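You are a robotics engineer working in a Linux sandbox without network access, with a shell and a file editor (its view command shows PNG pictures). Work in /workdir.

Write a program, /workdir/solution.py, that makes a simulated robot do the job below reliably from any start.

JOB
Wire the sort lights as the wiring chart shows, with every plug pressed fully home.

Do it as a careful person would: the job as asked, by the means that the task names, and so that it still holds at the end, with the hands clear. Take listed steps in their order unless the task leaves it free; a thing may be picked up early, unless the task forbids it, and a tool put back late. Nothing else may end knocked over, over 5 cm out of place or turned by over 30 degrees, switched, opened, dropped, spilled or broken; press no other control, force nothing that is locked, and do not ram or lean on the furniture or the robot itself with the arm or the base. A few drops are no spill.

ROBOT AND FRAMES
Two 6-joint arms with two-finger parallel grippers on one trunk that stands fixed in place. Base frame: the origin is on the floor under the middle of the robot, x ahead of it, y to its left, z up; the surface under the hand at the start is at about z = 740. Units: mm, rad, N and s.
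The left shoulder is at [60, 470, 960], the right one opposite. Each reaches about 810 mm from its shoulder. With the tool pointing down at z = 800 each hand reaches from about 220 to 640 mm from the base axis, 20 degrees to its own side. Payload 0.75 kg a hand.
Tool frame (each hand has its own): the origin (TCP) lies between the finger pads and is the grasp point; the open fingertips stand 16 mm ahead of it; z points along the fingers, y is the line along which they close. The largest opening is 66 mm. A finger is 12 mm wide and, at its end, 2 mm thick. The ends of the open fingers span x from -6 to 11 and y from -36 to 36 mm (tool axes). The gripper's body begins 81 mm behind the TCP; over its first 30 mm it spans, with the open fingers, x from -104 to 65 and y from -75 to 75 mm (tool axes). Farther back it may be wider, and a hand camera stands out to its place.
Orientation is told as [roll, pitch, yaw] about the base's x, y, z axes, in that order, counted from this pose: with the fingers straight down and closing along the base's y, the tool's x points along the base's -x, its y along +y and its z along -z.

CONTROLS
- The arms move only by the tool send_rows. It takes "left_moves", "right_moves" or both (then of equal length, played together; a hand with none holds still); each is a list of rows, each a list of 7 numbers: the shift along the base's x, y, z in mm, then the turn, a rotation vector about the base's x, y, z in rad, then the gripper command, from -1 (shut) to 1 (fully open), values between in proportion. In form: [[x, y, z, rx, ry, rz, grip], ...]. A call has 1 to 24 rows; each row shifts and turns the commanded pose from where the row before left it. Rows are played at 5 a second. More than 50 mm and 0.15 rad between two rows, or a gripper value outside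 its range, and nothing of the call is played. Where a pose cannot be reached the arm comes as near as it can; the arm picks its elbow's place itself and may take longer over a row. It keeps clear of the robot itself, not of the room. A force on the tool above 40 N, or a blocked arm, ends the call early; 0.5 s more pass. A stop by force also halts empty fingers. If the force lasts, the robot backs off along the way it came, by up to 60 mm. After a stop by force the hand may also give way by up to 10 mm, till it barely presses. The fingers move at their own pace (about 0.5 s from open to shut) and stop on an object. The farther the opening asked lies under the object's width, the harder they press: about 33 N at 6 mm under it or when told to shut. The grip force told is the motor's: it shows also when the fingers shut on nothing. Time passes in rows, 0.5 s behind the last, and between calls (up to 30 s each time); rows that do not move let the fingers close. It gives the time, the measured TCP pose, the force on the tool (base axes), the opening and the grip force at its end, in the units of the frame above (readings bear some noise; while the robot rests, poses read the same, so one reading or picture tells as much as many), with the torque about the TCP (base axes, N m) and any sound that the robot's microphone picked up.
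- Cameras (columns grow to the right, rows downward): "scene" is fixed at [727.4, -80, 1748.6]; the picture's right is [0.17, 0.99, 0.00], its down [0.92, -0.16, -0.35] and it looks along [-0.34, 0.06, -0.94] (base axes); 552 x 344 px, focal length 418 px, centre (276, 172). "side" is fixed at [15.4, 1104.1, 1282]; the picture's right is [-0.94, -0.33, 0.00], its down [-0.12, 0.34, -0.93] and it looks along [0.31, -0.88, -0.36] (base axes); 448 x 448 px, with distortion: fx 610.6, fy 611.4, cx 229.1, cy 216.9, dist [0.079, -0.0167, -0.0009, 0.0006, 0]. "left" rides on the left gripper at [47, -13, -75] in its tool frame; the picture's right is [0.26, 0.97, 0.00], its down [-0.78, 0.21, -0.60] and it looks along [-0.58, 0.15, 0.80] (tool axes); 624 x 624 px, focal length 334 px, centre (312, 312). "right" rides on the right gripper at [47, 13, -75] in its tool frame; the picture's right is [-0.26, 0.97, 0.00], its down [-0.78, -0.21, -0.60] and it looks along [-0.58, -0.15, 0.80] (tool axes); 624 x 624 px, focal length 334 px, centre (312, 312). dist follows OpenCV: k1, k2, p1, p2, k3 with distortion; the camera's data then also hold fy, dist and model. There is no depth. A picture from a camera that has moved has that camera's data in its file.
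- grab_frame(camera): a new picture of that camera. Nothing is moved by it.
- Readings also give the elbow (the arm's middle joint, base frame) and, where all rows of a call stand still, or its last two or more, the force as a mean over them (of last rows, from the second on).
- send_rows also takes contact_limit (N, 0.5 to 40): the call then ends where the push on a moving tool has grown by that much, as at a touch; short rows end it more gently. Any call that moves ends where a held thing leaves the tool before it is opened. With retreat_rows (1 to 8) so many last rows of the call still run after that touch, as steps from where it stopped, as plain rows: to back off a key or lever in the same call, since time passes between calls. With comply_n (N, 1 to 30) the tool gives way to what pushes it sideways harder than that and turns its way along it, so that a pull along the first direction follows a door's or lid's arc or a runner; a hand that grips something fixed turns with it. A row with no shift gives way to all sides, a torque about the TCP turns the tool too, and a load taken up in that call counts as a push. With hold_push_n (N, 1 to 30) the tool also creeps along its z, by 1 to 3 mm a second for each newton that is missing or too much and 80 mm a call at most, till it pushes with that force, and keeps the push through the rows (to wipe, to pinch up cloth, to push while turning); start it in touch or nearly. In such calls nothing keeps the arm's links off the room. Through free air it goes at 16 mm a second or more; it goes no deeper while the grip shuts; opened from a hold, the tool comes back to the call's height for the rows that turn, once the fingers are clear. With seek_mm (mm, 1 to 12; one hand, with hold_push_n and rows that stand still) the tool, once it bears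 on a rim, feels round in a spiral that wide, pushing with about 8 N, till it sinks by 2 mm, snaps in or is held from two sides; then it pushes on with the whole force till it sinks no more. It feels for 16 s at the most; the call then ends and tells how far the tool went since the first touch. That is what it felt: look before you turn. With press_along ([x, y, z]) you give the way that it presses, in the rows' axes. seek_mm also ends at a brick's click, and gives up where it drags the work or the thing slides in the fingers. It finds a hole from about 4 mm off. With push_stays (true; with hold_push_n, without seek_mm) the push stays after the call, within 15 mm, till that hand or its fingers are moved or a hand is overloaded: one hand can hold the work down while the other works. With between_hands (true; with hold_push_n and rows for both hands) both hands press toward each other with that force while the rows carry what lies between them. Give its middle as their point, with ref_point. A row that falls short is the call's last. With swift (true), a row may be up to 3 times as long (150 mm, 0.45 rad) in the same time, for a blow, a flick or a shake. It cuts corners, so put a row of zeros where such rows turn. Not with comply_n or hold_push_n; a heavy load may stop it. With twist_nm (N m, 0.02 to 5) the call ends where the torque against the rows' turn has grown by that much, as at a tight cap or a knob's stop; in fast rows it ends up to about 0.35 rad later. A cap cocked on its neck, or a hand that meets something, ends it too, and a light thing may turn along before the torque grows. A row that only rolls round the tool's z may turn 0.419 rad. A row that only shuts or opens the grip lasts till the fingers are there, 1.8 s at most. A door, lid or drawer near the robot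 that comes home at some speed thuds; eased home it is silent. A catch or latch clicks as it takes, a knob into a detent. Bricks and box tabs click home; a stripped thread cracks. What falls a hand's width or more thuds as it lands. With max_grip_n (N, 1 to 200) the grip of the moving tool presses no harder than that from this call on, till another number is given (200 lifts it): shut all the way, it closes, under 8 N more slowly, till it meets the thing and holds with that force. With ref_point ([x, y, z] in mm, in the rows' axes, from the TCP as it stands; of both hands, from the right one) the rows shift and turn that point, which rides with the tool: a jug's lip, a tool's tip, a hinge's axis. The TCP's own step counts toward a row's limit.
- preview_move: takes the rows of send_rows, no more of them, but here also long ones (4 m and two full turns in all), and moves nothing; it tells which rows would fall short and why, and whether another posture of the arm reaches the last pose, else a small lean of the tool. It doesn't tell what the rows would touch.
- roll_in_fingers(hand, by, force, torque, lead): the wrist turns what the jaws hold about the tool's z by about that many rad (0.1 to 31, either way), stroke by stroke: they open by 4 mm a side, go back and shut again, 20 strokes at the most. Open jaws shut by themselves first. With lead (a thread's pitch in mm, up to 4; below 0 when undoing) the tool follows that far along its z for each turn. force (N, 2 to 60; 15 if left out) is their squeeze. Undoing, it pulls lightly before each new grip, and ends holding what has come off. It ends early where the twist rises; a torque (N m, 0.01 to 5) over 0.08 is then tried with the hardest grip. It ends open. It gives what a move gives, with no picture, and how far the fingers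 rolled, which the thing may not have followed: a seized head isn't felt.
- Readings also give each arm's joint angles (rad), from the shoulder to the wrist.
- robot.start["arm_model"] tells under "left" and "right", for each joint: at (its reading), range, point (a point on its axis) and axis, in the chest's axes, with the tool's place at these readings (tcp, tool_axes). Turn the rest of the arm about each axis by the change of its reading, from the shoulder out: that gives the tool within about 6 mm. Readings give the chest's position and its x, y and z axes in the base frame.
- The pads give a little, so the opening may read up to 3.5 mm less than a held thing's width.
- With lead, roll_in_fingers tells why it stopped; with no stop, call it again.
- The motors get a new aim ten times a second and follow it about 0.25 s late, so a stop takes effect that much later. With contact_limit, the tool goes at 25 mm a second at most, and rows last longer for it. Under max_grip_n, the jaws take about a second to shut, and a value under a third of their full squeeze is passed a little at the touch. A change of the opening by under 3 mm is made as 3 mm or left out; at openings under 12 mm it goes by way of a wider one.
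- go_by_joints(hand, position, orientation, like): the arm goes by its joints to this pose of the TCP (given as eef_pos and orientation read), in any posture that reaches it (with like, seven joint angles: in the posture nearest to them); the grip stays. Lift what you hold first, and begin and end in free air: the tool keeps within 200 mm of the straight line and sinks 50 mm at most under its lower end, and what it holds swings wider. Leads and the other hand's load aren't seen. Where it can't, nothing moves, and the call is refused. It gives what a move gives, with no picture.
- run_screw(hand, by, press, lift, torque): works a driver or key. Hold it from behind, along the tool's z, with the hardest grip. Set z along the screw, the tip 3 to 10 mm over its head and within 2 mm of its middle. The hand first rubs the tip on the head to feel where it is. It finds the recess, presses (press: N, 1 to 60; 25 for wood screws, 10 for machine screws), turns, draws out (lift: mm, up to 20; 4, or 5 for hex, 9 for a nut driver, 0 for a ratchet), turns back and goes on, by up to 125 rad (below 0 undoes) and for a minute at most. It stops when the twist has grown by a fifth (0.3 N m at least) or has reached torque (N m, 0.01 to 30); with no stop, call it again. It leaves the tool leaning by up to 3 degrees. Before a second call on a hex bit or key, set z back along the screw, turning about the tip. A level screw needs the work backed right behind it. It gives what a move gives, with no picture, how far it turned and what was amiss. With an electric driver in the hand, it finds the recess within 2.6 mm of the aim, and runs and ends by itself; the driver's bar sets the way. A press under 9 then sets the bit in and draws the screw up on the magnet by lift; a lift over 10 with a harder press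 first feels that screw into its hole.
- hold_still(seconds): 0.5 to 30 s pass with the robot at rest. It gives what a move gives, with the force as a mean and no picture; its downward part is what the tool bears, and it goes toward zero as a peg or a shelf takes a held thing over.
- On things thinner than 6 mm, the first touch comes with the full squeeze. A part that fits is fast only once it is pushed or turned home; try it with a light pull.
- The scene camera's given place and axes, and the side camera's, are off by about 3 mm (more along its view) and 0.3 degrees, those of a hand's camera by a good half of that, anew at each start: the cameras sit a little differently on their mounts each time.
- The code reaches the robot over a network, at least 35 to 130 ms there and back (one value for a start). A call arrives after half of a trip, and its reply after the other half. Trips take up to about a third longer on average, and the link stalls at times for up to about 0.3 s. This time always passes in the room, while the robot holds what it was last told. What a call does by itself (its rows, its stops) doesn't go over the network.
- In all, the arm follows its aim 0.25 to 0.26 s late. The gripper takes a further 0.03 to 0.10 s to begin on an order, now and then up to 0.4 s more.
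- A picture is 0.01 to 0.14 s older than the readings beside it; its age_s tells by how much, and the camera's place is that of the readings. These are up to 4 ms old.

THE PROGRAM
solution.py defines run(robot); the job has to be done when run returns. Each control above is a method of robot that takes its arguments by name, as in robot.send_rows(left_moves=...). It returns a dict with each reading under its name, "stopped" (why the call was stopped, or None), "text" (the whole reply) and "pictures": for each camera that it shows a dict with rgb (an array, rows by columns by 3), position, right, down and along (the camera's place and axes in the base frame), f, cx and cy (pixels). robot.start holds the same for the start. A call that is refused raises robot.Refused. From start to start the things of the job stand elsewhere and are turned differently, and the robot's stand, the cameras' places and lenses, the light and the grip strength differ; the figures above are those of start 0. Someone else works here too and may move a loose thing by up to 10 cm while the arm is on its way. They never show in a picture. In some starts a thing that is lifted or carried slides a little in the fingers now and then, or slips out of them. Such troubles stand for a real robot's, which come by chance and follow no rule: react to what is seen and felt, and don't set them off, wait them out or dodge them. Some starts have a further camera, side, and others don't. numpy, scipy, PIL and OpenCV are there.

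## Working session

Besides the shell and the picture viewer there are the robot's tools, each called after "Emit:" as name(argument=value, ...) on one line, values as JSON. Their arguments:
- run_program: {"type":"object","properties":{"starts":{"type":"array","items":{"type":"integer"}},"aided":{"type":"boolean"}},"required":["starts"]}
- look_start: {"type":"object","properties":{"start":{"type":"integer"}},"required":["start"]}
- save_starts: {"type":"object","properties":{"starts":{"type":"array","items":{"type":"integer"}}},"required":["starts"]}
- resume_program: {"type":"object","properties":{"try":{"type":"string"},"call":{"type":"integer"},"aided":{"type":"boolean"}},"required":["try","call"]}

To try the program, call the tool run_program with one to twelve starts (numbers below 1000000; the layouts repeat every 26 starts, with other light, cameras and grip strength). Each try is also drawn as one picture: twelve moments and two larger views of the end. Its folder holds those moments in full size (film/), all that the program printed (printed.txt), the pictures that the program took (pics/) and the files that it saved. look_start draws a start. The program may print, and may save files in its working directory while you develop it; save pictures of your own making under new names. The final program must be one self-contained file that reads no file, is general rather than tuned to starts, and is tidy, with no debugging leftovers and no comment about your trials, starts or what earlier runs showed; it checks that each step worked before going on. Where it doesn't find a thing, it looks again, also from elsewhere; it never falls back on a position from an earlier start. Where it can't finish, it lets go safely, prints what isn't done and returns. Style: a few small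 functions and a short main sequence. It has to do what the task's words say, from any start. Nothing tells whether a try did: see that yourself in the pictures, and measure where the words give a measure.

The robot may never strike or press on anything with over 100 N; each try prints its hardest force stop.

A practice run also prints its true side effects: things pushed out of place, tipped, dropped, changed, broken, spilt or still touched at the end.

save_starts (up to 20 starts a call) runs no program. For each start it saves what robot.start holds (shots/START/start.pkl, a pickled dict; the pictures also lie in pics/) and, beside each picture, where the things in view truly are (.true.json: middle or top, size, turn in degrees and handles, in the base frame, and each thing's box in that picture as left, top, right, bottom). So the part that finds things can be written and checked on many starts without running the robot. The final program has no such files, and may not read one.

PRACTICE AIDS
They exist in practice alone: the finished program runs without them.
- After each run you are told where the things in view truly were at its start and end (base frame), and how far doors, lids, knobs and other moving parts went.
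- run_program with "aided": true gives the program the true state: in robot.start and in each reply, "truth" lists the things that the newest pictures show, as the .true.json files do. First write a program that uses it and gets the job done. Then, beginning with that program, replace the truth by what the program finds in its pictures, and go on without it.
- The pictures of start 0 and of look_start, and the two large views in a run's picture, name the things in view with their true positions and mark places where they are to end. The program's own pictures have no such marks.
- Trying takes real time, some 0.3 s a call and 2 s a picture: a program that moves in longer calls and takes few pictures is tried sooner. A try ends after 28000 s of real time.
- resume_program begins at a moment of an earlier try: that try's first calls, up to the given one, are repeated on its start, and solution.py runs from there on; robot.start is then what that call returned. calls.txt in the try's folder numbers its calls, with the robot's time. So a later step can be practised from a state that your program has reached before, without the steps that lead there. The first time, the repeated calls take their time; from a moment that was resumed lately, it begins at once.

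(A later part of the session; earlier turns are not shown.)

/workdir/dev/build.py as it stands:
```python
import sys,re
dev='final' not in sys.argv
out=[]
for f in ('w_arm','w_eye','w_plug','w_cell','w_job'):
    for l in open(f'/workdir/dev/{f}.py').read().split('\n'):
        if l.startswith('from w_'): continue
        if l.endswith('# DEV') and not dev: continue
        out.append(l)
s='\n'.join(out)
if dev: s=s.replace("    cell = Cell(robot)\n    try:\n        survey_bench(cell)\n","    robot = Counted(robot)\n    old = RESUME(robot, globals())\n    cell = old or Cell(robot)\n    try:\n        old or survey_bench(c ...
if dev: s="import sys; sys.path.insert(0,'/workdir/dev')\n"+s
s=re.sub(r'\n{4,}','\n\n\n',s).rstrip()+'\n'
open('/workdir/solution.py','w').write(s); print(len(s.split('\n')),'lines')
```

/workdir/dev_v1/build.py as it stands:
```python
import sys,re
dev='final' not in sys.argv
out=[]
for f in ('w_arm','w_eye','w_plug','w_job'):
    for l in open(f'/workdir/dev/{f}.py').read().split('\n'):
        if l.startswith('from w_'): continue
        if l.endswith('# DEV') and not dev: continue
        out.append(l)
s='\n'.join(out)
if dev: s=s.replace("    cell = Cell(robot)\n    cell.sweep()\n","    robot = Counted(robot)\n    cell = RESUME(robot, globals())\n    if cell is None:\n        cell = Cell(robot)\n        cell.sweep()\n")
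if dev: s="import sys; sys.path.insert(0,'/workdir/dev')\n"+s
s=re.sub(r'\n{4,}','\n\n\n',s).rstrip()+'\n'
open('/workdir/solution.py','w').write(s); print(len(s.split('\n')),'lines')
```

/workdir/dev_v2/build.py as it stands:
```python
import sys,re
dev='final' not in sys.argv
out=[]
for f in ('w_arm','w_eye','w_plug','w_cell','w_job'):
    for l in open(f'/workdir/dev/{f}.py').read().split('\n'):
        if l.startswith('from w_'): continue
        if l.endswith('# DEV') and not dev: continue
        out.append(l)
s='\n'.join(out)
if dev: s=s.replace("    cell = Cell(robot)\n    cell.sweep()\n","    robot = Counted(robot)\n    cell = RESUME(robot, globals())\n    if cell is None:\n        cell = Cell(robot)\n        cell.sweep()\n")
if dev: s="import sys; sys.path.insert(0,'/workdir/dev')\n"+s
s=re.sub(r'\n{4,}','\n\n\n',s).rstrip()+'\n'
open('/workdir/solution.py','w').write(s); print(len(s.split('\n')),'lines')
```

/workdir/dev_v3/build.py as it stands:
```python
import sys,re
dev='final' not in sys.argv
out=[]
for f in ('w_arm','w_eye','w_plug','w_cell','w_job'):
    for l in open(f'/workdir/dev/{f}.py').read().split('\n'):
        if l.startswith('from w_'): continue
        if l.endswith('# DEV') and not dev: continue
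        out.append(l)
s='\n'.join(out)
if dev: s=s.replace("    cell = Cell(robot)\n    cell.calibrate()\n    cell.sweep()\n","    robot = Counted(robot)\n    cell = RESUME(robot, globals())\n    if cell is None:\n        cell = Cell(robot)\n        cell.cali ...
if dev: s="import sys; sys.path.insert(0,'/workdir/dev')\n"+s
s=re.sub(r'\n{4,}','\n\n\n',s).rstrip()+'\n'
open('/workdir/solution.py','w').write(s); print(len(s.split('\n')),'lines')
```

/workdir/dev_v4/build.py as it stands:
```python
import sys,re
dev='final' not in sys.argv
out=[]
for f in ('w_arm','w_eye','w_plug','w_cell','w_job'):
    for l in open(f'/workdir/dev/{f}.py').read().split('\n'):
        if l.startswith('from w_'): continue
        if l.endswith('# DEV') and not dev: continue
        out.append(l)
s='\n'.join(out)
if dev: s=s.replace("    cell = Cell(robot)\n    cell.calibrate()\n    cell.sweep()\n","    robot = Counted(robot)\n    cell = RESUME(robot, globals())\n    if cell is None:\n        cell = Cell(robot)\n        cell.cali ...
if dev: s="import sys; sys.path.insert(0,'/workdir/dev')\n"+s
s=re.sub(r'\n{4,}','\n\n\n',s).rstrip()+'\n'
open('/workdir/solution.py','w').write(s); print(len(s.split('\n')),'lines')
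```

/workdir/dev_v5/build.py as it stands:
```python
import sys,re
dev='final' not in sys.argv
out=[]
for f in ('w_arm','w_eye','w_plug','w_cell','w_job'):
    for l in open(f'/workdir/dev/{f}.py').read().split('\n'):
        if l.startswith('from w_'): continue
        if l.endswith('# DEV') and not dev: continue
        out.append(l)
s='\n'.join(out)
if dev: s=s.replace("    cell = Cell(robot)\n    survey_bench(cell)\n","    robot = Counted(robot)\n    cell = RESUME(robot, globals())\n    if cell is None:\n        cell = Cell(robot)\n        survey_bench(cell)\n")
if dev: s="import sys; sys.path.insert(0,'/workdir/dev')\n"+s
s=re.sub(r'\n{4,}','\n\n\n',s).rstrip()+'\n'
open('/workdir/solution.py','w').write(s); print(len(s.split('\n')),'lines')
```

View /workdir/dev/a.png

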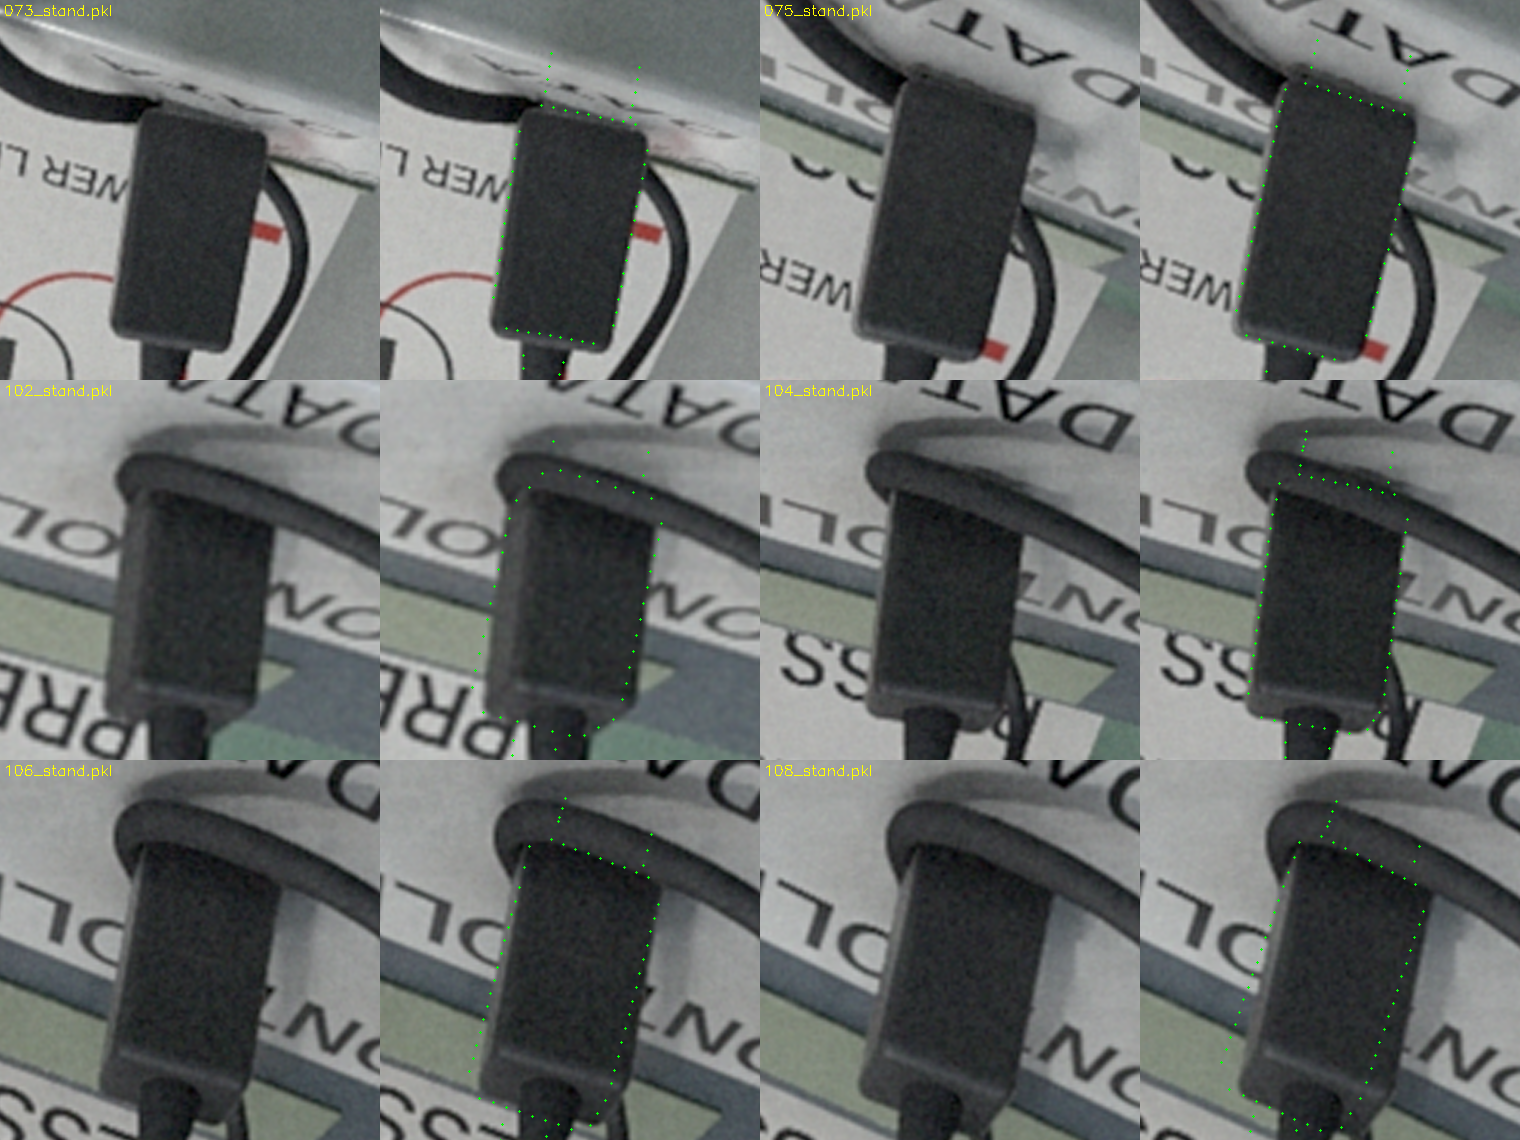

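```bash
cd /workdir && python3 dev/build.py final && awk 'length>120 {print FILENAME": "FNR": "length}' solution.py; grep -n "DEV\|LOG\|KEEP\|CHECK\|describe\|devlog\|open(" solution.py; python3 -c "
import ast,builtins
src=open('solution.py').read(); t=ast.parse(src)
g={}; exec(compile(src,'s','exec'),g)
names={n.id for n in ast.walk(t) if isinstance(n,ast.Name) and isinstance(n.ctx,ast.Load)}
stores={n.id for n in ast.walk(t) if isinstance(n,ast.Name) and not isinstance(n.ctx,ast.Load)}|{a.arg for n in ast.walk(t) if isinstance(n,ast.arguments) for a in n.args+[x for x in (n.vararg,n.kwarg) if x]}|{n.name for n in ast.walk(t) if isinstance(n,(ast.FunctionDef,ast.ExceptHandler))}
print('undefined',names-stores-set(g)-set(dir(builtins)))
attrs={n.attr for n in ast.walk(t) if isinstance(n,ast.Attribute)}
print('unused',[k for k in list(g)+[n.name for n in ast.walk(t) if isinstance(n,ast.FunctionDef)] if k not in names and k not in attrs and not k.startswith('__')])
"
```

```text
1724 lines
undefined set()
unused ['run', 'run']
```

Emit:
run_program(starts=[100,101])

```text
start 100: the program ran to its end; ended at 945 s after 835 calls; force stops 0; side effects: none; picture: runs/038_start100/film.png
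truly, at the start (base frame, mm): power lead middle [341.0, 213.0, 744.0]; power plug middle [411.0, 293.0, 746.0], turned -55.0 degrees; power plug middle [440.0, 251.0, 746.0], turned -55.0 degrees; scanner lead middle [318.0, 90.0, 743.0]; scanner plug middle [420.0, 64.0, 746.0], turned -119.0 degrees; scanner plug middle [394.0, 18.0, 746.0], turned -119.0 degrees; link lead middle [380.0, 427.0, 743.0]; link plug middle [484.0, 455.0, 747.0], turned -89.0 degrees; link plug middle [485.0, 403.0, 747.0], turned -89.0 degrees; link lead middle [324.0, 170.0, 744.0]; link plug middle [432.0, 173.0, 747.0], turned -102.0 degrees; link plug middle [420.0, 122.0, 747.0], turned -102.0 degrees; link lead middle [370.0, -103.0, 743.0]; link plug middle [472.0, -68.0, 747.0], turned -84.0 degrees; link plug middle [477.0, -119.0, 747.0], turned -84.0 degrees; link lead middle [288.0, -162.0, 743.0]
truly, at the end (base frame, mm): power lead middle [554.0, 309.0, 814.0]; power plug middle [555.0, 242.0, 796.0], turned 89.0 degrees; power plug middle [556.0, 420.0, 797.0], turned -1.0 degrees; scanner lead middle [529.0, 231.0, 816.0]; scanner plug middle [555.0, 192.0, 797.0], turned 89.0 degrees; scanner plug middle [555.0, 330.0, 797.0], turned -90.0 degrees; link lead middle [543.0, 56.0, 812.0]; link plug middle [555.0, 142.0, 794.0], turned 90.0 degrees; link plug middle [555.0, 72.0, 794.0], turned 90.0 degrees; link lead middle [528.0, 37.0, 808.0]; link plug middle [555.0, -26.0, 794.0], turned 90.0 degrees; link plug middle [555.0, 28.0, 794.0], turned 90.0 degrees; link lead middle [587.0, -49.0, 837.0]; link plug middle [555.0, -124.0, 794.0], turned 91.0 degrees; link plug middle [555.0, -70.0, 794.0], turned 90.0 degrees; link lead middle [565.0, -140.0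, 841.0]
C OUT - D IN: this hand cannot bring the plug to its socket as it holds it
C OUT - D IN: this hand cannot bring the plug to its socket as it holds it
A OUT - B IN: this hand cannot bring the plug to its socket as it holds it
All leads are wired and their plugs are home.

start 101: the program ran to its end; ended at 2854 s after 2485 calls; force stops 22, the hardest at 109 N; side effects: none; picture: runs/038_start101/film.png
truly, at the start (base frame, mm): power lead middle [289.0, 302.0, 743.0]; power plug middle [391.0, 329.0, 746.0], turned -89.0 degrees; power plug middle [392.0, 277.0, 746.0], turned -89.0 degrees; scanner lead middle [272.0, 35.0, 743.0]; scanner plug middle [350.0, 106.0, 746.0], turned -62.0 degrees; scanner plug middle [375.0, 60.0, 746.0], turned -62.0 degrees; link lead middle [302.0, 406.0, 743.0]; link plug middle [404.0, 441.0, 747.0], turned -85.0 degrees; link plug middle [408.0, 389.0, 747.0], turned -85.0 degrees; link lead middle [289.0, 163.0, 743.0]; link plug middle [371.0, 234.0, 747.0], turned -63.0 degrees; link plug middle [394.0, 187.0, 747.0], turned -63.0 degrees; link lead middle [278.0, -72.0, 744.0]; link plug middle [373.0, -9.0, 747.0], turned -67.0 degrees; link plug middle [376.0, -56.0, 747.0], turned -61.0 degrees; link lead middle [283.0, -132.0, 744.0]
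truly, at the end (base frame, mm): power lead middle [527.0, 379.0, 866.0]; power plug middle [505.0, 292.0, 796.0], turned 89.0 degrees; power plug middle [505.0, 470.0, 796.0], turned 85.0 degrees; scanner lead middle [538.0, 311.0, 864.0]; scanner plug middle [505.0, 380.0, 797.0], turned 90.0 degrees; scanner plug middle [505.0, 242.0, 797.0], turned 91.0 degrees; link lead middle [485.0, 135.0, 795.0]; link plug middle [505.0, 122.0, 794.0], turned 91.0 degrees; link plug middle [505.0, 192.0, 794.0], turned -91.0 degrees; link lead middle [482.0, -203.0, 823.0]; link plug middle [505.0, -283.0, 794.0], turned -90.0 degrees; link plug middle [505.0, -216.0, 794.0], turned 90.0 degrees; link lead middle [500.0, 86.0, 822.0]; link plug middle [505.0, 25.0, 794.0], turned 90.0 degrees; link plug middle [534.0, 65.0, 798.0], turned -155.0 degrees; link lead middle [478.0, 74.0, 806.0]
the tool; the commanded pose is now the measured one
pressing in B OUT: stopped in row 2 (right hand): the force on the tool passed its limit at 48 N (the readings are from after the stop); the commanded pose is now the measured one
B OUT: stopped in row 1 (right hand): the force on the tool passed its limit at 109 N (the readings are from after the stop); the commanded pose is now the measured one
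B OUT: the arm has not arrived
B OUT - C IN: the other end of the lead in C IN is not found
B OUT - C IN: stopped (right hand): the force on the tool passed its limit at 40 N (the readings are from after the stop); the commanded pose is now the measured one
B OUT - C IN: the plug does not find the socket C IN
B OUT - C IN: stopped (right hand): the force on the tool passed its limit at 40 N (the readings are from after the stop); the commanded pose is now the measured one
B OUT - C IN: the arm has not arrived
B OUT - C IN: this hand cannot bring the plug to its socket as it holds it
B OUT - C IN: this hand cannot bring the plug to its socket as it holds it
B OUT - C IN: this hand cannot bring the plug to its socket as it holds it
B OUT - C IN: this hand cannot bring the plug to its socket as it holds it
B OUT - C IN: this hand cannot bring the plug to its socket as it holds it
B OUT - C IN: this hand cannot bring the plug to its socket as it holds it
B OUT - C IN: stopped in row 1 (right hand): the force on the tool passed its limit at 40 N (the readings are from after the stop); the commanded pose is now the measured one
B OUT - C IN: this hand cannot bring the plug to its socket as it holds it
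B OUT - C IN: stopped (right hand): the force on the tool passed its limit at 40 N (the readings are from after the stop); the commanded pose is now the measured one
B OUT - C IN: the other end of the lead in B OUT is not found
B OUT - C IN: the other end of the lead in B OUT is not found
B OUT - C IN: the other end of the lead in B OUT is not found
B OUT - C IN: stopped in row 3 (right hand): the force on the tool passed its limit at 40 N (the readings are from after the stop); the commanded pose is now the measured one
B OUT - C IN: no link lead is found
pressing in A OUT: stopped in row 2 (left hand): the force on the tool passed its limit at 45 N (the readings are from after the stop); the commanded pose is now the measured one
A OUT: stopped (left hand): the arm was blocked; the commanded pose is now the measured one
Not done: no plug is home in A OUT, B OUT, C IN.
```

```bash
cd /workdir && cut -c1-130 runs/038_start101/printed.txt | uniq -c | head -60; ls runs/038_start101 runs/038_start101/film; ls runs/038_start101/pics | wc -l; head -5 runs/038_start101/calls.txt | cut -c1-200; grep -n "grab" runs/038_start101/calls.txt | wc -l
```

```text
      1 B OUT - C IN: the fingers do not come down beside the plug
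      1 C OUT - D IN: no hand can take the plug
      1 C OUT - D IN: stopped in row 1 (right hand): the force on the tool passed its limit at 40 N (the readings are from after the stop)
      1 C OUT - D IN: stopped in row 1 (right hand): the force on the tool passed its limit at 43 N (the readings are from after the stop)
      1 C OUT - D IN: no hand can take the plug
      1 C OUT - D IN: the arm has not arrived
      1 C OUT - D IN: the hand cannot take the plug as it lies
      2 C OUT - D IN: stopped in row 2 (right hand): the force on the tool passed its limit at 40 N (the readings are from after the stop)
      1 C OUT - D IN: stopped in row 3 (right hand): the force on the tool passed its limit at 40 N (the readings are from after the stop)
      1 D OUT - BUZZER IN: this hand cannot bring the plug to its socket as it holds it
      2 A OUT - B IN: the arm has not arrived
      1 A OUT - B IN: stopped (left hand): the force on the tool passed its limit at 51 N (the readings are from after the stop); the comm
      1 CONTROLLER OUT - A IN: this hand cannot bring the plug to its socket as it holds it
      1 pressing in C IN: stopped in row 2 (right hand): the held thing left the tool; the commanded pose is now the measured one
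      1 pressing in B OUT: stopped in row 2 (right hand): the force on the tool passed its limit at 48 N (the readings are from after the 
      1 B OUT: stopped in row 1 (right hand): the force on the tool passed its limit at 109 N (the readings are from after the stop); the 
      1 B OUT: the arm has not arrived
      1 B OUT - C IN: the other end of the lead in C IN is not found
      1 B OUT - C IN: stopped (right hand): the force on the tool passed its limit at 40 N (the readings are from after the stop); the com
      1 B OUT - C IN: the plug does not find the socket C IN
      1 B OUT - C IN: stopped (right hand): the force on the tool passed its limit at 40 N (the readings are from after the stop); the com
      1 B OUT - C IN: the arm has not arrived
      6 B OUT - C IN: this hand cannot bring the plug to its socket as it holds it
      1 B OUT - C IN: stopped in row 1 (right hand): the force on the tool passed its limit at 40 N (the readings are from after the stop)
      1 B OUT - C IN: this hand cannot bring the plug to its socket as it holds it
      1 B OUT - C IN: stopped (right hand): the force on the tool passed its limit at 40 N (the readings are from after the stop); the com
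      3 B OUT - C IN: the other end of the lead in B OUT is not found
      1 B OUT - C IN: stopped in row 3 (right hand): the force on the tool passed its limit at 40 N (the readings are from after the stop)
      1 B OUT - C IN: no link lead is found
      1 pressing in A OUT: stopped in row 2 (left hand): the force on the tool passed its limit at 45 N (the readings are from after the s
      1 A OUT: stopped (left hand): the arm was blocked; the commanded pose is now the measured one
      1 Not done: no plug is home in A OUT, B OUT, C IN.
runs/038_start101:
calls.txt
film
film.png
pics
printed.txt
solution.py

runs/038_start101/film:
00_0s.png
01_80s.png
02_127s.png
03_255s.png
04_511s.png
05_776s.png
06_955s.png
07_1305s.png
08_1780s.png
09_2304s.png
10_2554s.png
11_2854s.png
656
1 2.4 s go_by_joints
2 3.9 s go_by_joints
3 4.0 s grab_frame
4 8.3 s go_by_joints
5 8.4 s grab_frame
324
```

View /workdir/runs/038_start101/film.png

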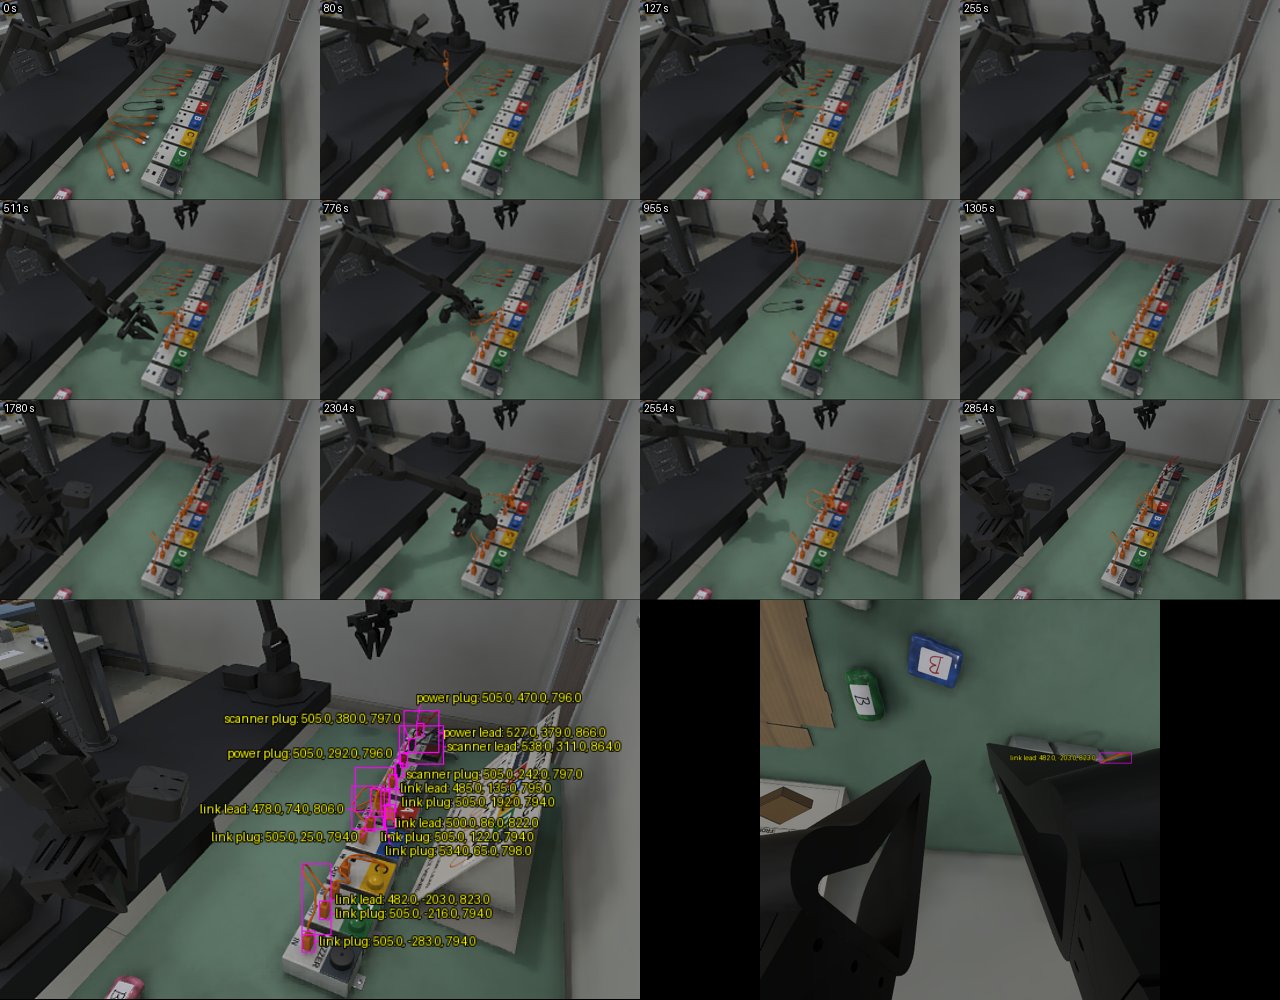

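```bash
cd /workdir && ls runs/038_start101/pics | head -12; cat runs/038_start101/pics/$(ls runs/038_start101/pics | grep json | sed -n 10p) | head -c 900; echo; grep -a -v "send_rows$\|go_by_joints$\|grab_frame$" runs/038_start101/calls.txt | head -30 | cut -c1-150; cat > dev/pm.py <<'EOF'
import sys,glob,cv2,numpy as np,os
a=sys.argv[1:]; cols,size=6,260
while a[0].startswith('-'):
    k=a.pop(0); v=int(a.pop(0))
    if k=='-c': cols=v
    else: size=v
run=glob.glob(f'/workdir/runs/{a[0]}*')[0]
fs=[f for f in sorted(glob.glob(run+'/pics/*.png'),key=lambda f:int(os.path.basename(f).split('_')[0])) if not os.path.basename(f).startswith('000')]
gr=[l.split()[:2] for l in open(run+'/calls.txt') if 'grab_frame' in l]
ims=[]
for s in a[1:]:
    lo,hi=map(float,(s.split('-')*2)[:2])
    for f,(n,t) in zip(fs,gr):
        if lo<=float(t)<=hi+.99:
            im=cv2.imread(f); im=cv2.resize((255*(im/255)**.7).astype(np.uint8),(size,size),interpolation=cv2.INTER_AREA)[::-1,::-1].copy()
            cv2.putText(im,f'{os.path.basename(f)[:5]} c{n} {t}s',(3,14),0,.45,(0,255,255),1); ims.append(im)
while len(ims)%cols: ims.append(0*ims[0])
cv2.imwrite('/workdir/dev/a.png',np.vstack([np.hstack(ims[i:i+cols]) for i in range(0,len(ims),cols)]))
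print(len(fs),len(gr),len(ims))
EOF
python3 dev/pm.py -c 5 -s 310 038_start101 58-330
```

```text
000_left.json
000_left.png
000_right.json
000_right.png
000_scene.json
000_scene.png
000_side.json
000_side.png
003_left.json
003_left.png
006_left.json
006_left.png
{"position": [368.6, -155.7, 1001.8], "right": [0.2272, 0.9683, 0.1042], "down": [0.4583, -0.2007, 0.8658], "along": [0.8593, -0.1489, -0.4894], "f": 333.5, "cx": 312.0, "cy": 312.0, "age_s": 0.046}
324 324 50
```

View /workdir/dev/a.png

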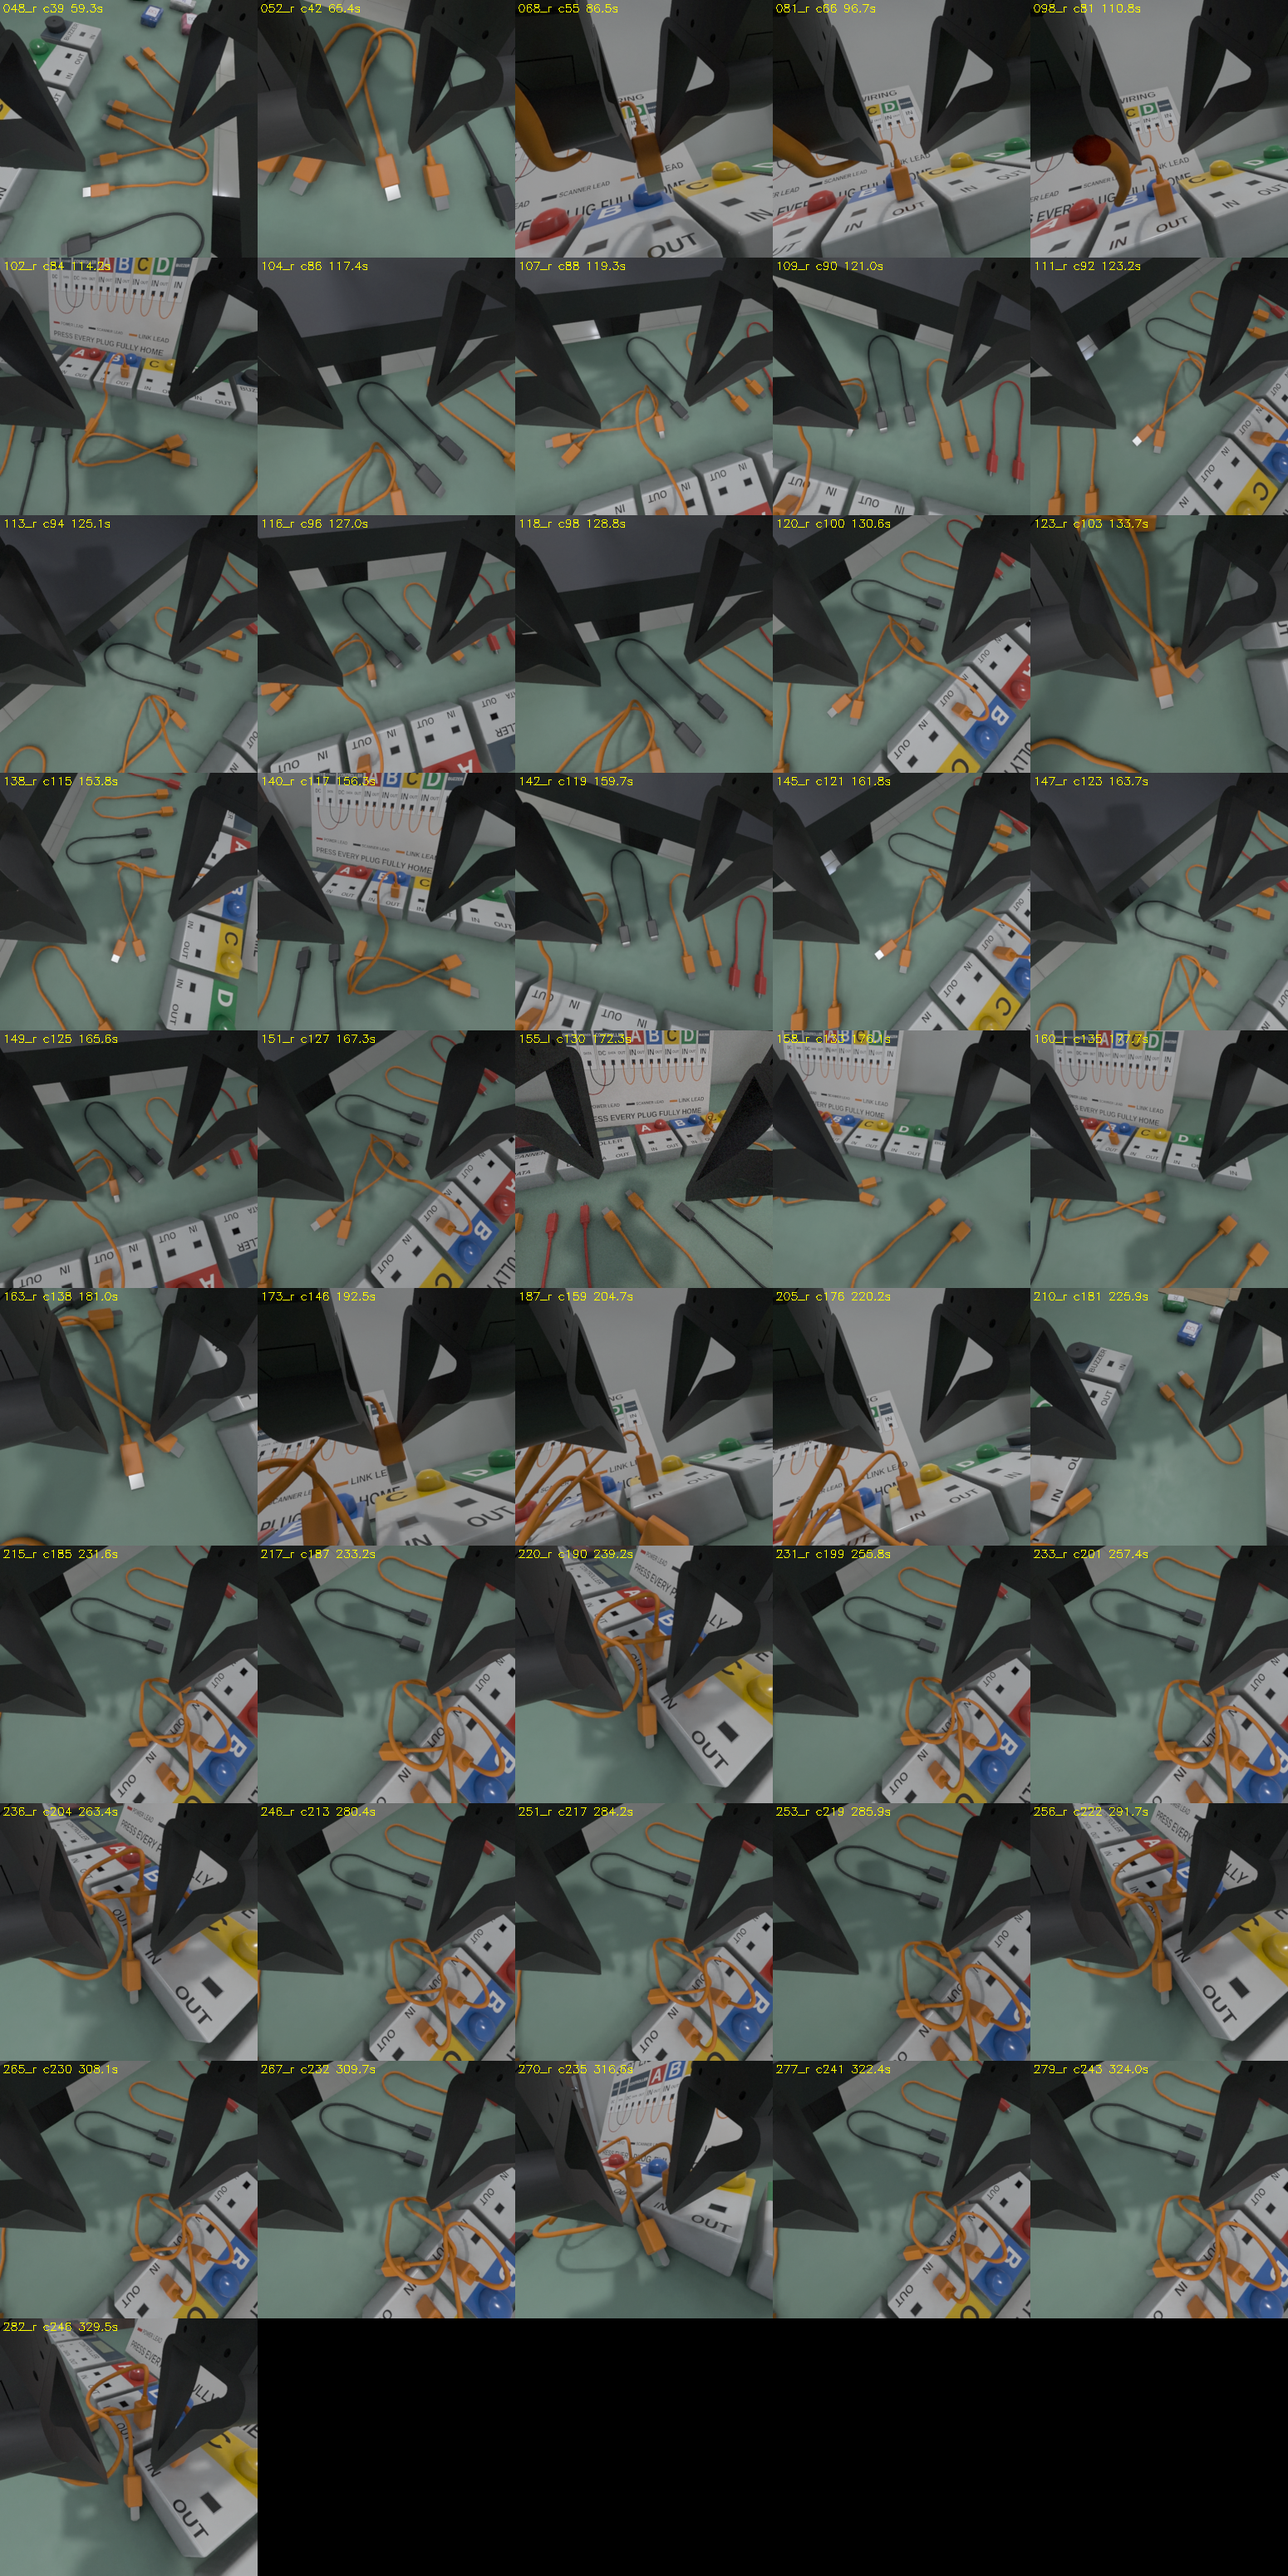

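```bash
cd /workdir && cat > dev/t_mer.py <<'EOF'
import glob,re,collections
C=collections.Counter(); low=[]
for f in sorted(glob.glob('/workdir/runs/0[23]*/log.txt')):
    if int(f.split('/')[3][:3])<23: continue
    ms=[]
    for l in open(f,errors='ignore'):
        if l.startswith('CHECK') and 'step' in l: ms=[]
        if l.startswith('  merits'): ms.append([(float(a),int(b)) for a,b in re.findall(r'\((?:np.float64\()?(-?[\d.]+)\)?, (-?\d)\)',l)])
        if l.startswith('PLAN') and ms and 'DATA' not in l and 'DC' not in l:
            m=max(ms[-1]); C[(len(ms),round(m[0]))]+=1
            if m[0]<1.5 or len(ms)>3: low.append((f[14:-8],l[:22],len(ms),ms[-1]))
        if 'other end' in l and 'TROUBLE' in l: low.append((f[14:-8],'LOST',l[30:50],[max(m) for m in ms if m]))
print(sorted(C.items()))
for x in low: print(*x)
EOF
python3 dev/t_mer.py; grep -a -c "left the tool" runs/0[23]*/printed.txt | grep -v ":0"; grep -a -c "ANEW" runs/0[23]*/log.txt | grep -v ":0";  grep -a -c "thud" runs/0[23]*/log.txt | grep -v ":0"; python3 dev/pm.py -c 6 -s 250 038_start101 1290-1560
```

```text
[((1, 2), 40), ((1, 3), 147), ((1, 4), 73), ((2, 2), 6), ((2, 3), 38), ((3, 2), 5), ((3, 3), 30), ((4, 0), 2), ((4, 1), 4), ((4, 2), 1), ((4, 3), 7), ((5, 1), 17), ((5, 2), 1), ((5, 3), 6), ((6, 1), 2), ((6, 2), 2), ((6, 3), 1), ((8, 0), 4), ((8, 3), 1), ((10, 1), 1)]
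024_start13 PLAN ['D OUT'] right 6 4 [(-2.4, 0), (2.9, 1)]
024_start13 PLAN ['D OUT'] right 7 4 [(2.9, 1), (-2.4, 0)]
024_start13 PLAN ['D OUT'] right 6 4 [(2.9, 1), (-2.4, 0), (-2.4, 0)]
024_start13 LOST ead in B OUT is not  [(-4.4, -1), (-4.4, -1), (-4.4, -1), (-2.4, 0), (-2.4, 0), (-2.4, 0)]
024_start25 PLAN ['B IN'] right 68 6 [(3.0, 1)]
024_start25 PLAN ['B IN'] right 56 4 [(0.6, 0)]
024_start25 PLAN ['B IN'] right 48 4 [(0.5, 0)]
024_start25 PLAN ['B IN'] right 56 4 [(2.0, 1)]
024_start4 PLAN ['D IN'] right 56 5 [(-0.8, 0), (0.8, 0)]
024_start4 PLAN ['D IN'] right 72 4 [(3.0, 1)]
024_start6 PLAN ['B IN'] right 10 4 [(0.5, 0)]
024_start8 PLAN ['CONTROLLER OUT' 4 [(0.9, 0)]
024_start8 PLAN ['CONTROLLER OUT' 4 [(0.8, 0)]
024_start8 PLAN ['CONTROLLER OUT' 5 [(0.8, 0)]
024_start8 PLAN ['CONTROLLER OUT' 4 [(0.8, 0)]
024_start8 PLAN ['CONTROLLER OUT' 5 [(0.8, 0)]
024_start8 PLAN ['CONTROLLER OUT' 5 [(0.9, 0)]
024_start8 PLAN ['CONTROLLER OUT' 5 [(0.9, 0)]
024_start8 PLAN ['CONTROLLER OUT' 5 [(0.9, 0)]
024_start8 PLAN ['CONTROLLER OUT' 6 [(0.9, 0)]
024_start8 PLAN ['CONTROLLER OUT' 6 [(0.9, 0)]
024_start9 PLAN ['B IN'] left 64  5 [(2.8, 1)]
026_start12 PLAN ['C IN'] right 48 8 [(0.2, 0), (-4.4, -1), (-4.4, -1)]
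026_start12 LOST ead in D OUT is not  [(2.3, 1), (1.8, 1)]
026_start12 LOST ead in CONTROLLER DA []
026_start12 LOST ead in CONTROLLER DA []
026_start12 LOST ead in CONTROLLER DA []
026_start15 PLAN ['D IN'] right 68 5 [(1.0, 0)]
026_start15 PLAN ['D IN'] right 64 5 [(0.8, 0), (-2.5, 0)]
026_start15 PLAN ['D IN'] right 72 5 [(0.8, 0), (-2.5, 0)]
026_start16 PLAN ['BUZZER IN'] rig 4 [(3.0, 1)]
027_start18 PLAN ['CONTROLLER OUT' 8 [(2.9, 1)]
027_start20 PLAN ['A IN'] right 72 4 [(3.0, 1)]
027_start21 PLAN ['C IN'] right 60 10 [(-2.5, 0), (-2.4, 0), (0.9, 0), (-2.5, 0)]
027_start22 PLAN ['B IN'] right 56 5 [(1.0, 0)]
027_start24 PLAN ['CONTROLLER OUT' 5 [(2.8, 1)]
027_start51 PLAN ['A IN'] left 60  5 [(2.9, 1)]
030_start56 PLAN ['D IN'] right 72 5 [(0.9, 0), (-3.5, 0), (-3.5, 0)]
030_start56 PLAN ['D IN'] right 60 5 [(2.9, 1)]
030_start56 PLAN ['D IN'] right 72 5 [(0.8, 0), (-3.5, 0), (-3.5, 0)]
030_start56 PLAN ['D IN'] right 60 5 [(2.9, 1)]
030_start56 LOST ead in A IN is not f [(3.0, 1), (1.0, 0), (2.6, 1), (3.0, 1)]
032_start64 PLAN ['C IN'] right 56 6 [(1.8, 1)]
032_start64 PLAN ['C IN'] left 80  5 [(-3.4, 0), (1.5, 0)]
032_start64 PLAN ['C IN'] right 72 4 [(2.9, 1), (-3.4, 0), (-3.5, 0), (-3.4, 0)]
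032_start82 PLAN ['D IN'] right 72 5 [(0.9, 0), (-3.5, 0), (-3.5, 0)]
032_start82 PLAN ['D IN'] right 60 5 [(2.9, 1)]
032_start82 PLAN ['D IN'] right 68 5 [(-3.5, 0), (0.8, 0), (-3.5, 0)]
036_start38 PLAN ['C IN'] right 52 6 [(2.2, 1)]
036_start38 PLAN ['C IN'] right 60 5 [(1.2, 0)]
036_start82 PLAN ['D IN'] right 64 5 [(0.9, 0), (-3.5, 0), (-3.5, 0)]
036_start82 PLAN ['D IN'] right 72 5 [(0.9, 0), (-3.5, 0), (-3.5, 0)]
036_start90 PLAN ['C IN'] right 68 8 [(-5.4, -1), (0.2, 0), (-5.4, -1)]
037_start116 PLAN ['C IN'] right 52 8 [(-5.4, -1), (0.3, 0), (-5.4, -1)]
037_start90 PLAN ['C IN'] right 64 8 [(0.2, 0), (-5.4, -1), (-5.4, -1)]
runs/024_start13/printed.txt:2
runs/024_start6/printed.txt:1
runs/027_start17/printed.txt:1
runs/027_start24/printed.txt:1
runs/030_start56/printed.txt:1
runs/030_start60/printed.txt:2
runs/032_start64/printed.txt:1
runs/036_start38/printed.txt:1
runs/036_start90/printed.txt:1
runs/038_start101/printed.txt:1
runs/026_start12/log.txt:4
runs/027_start33/log.txt:1
runs/030_start56/log.txt:2
runs/030_start57/log.txt:1
runs/032_start64/log.txt:2
runs/032_start64/log.txt:3
runs/036_start38/log.txt:1
runs/036_start90/log.txt:1
324 324 36
```

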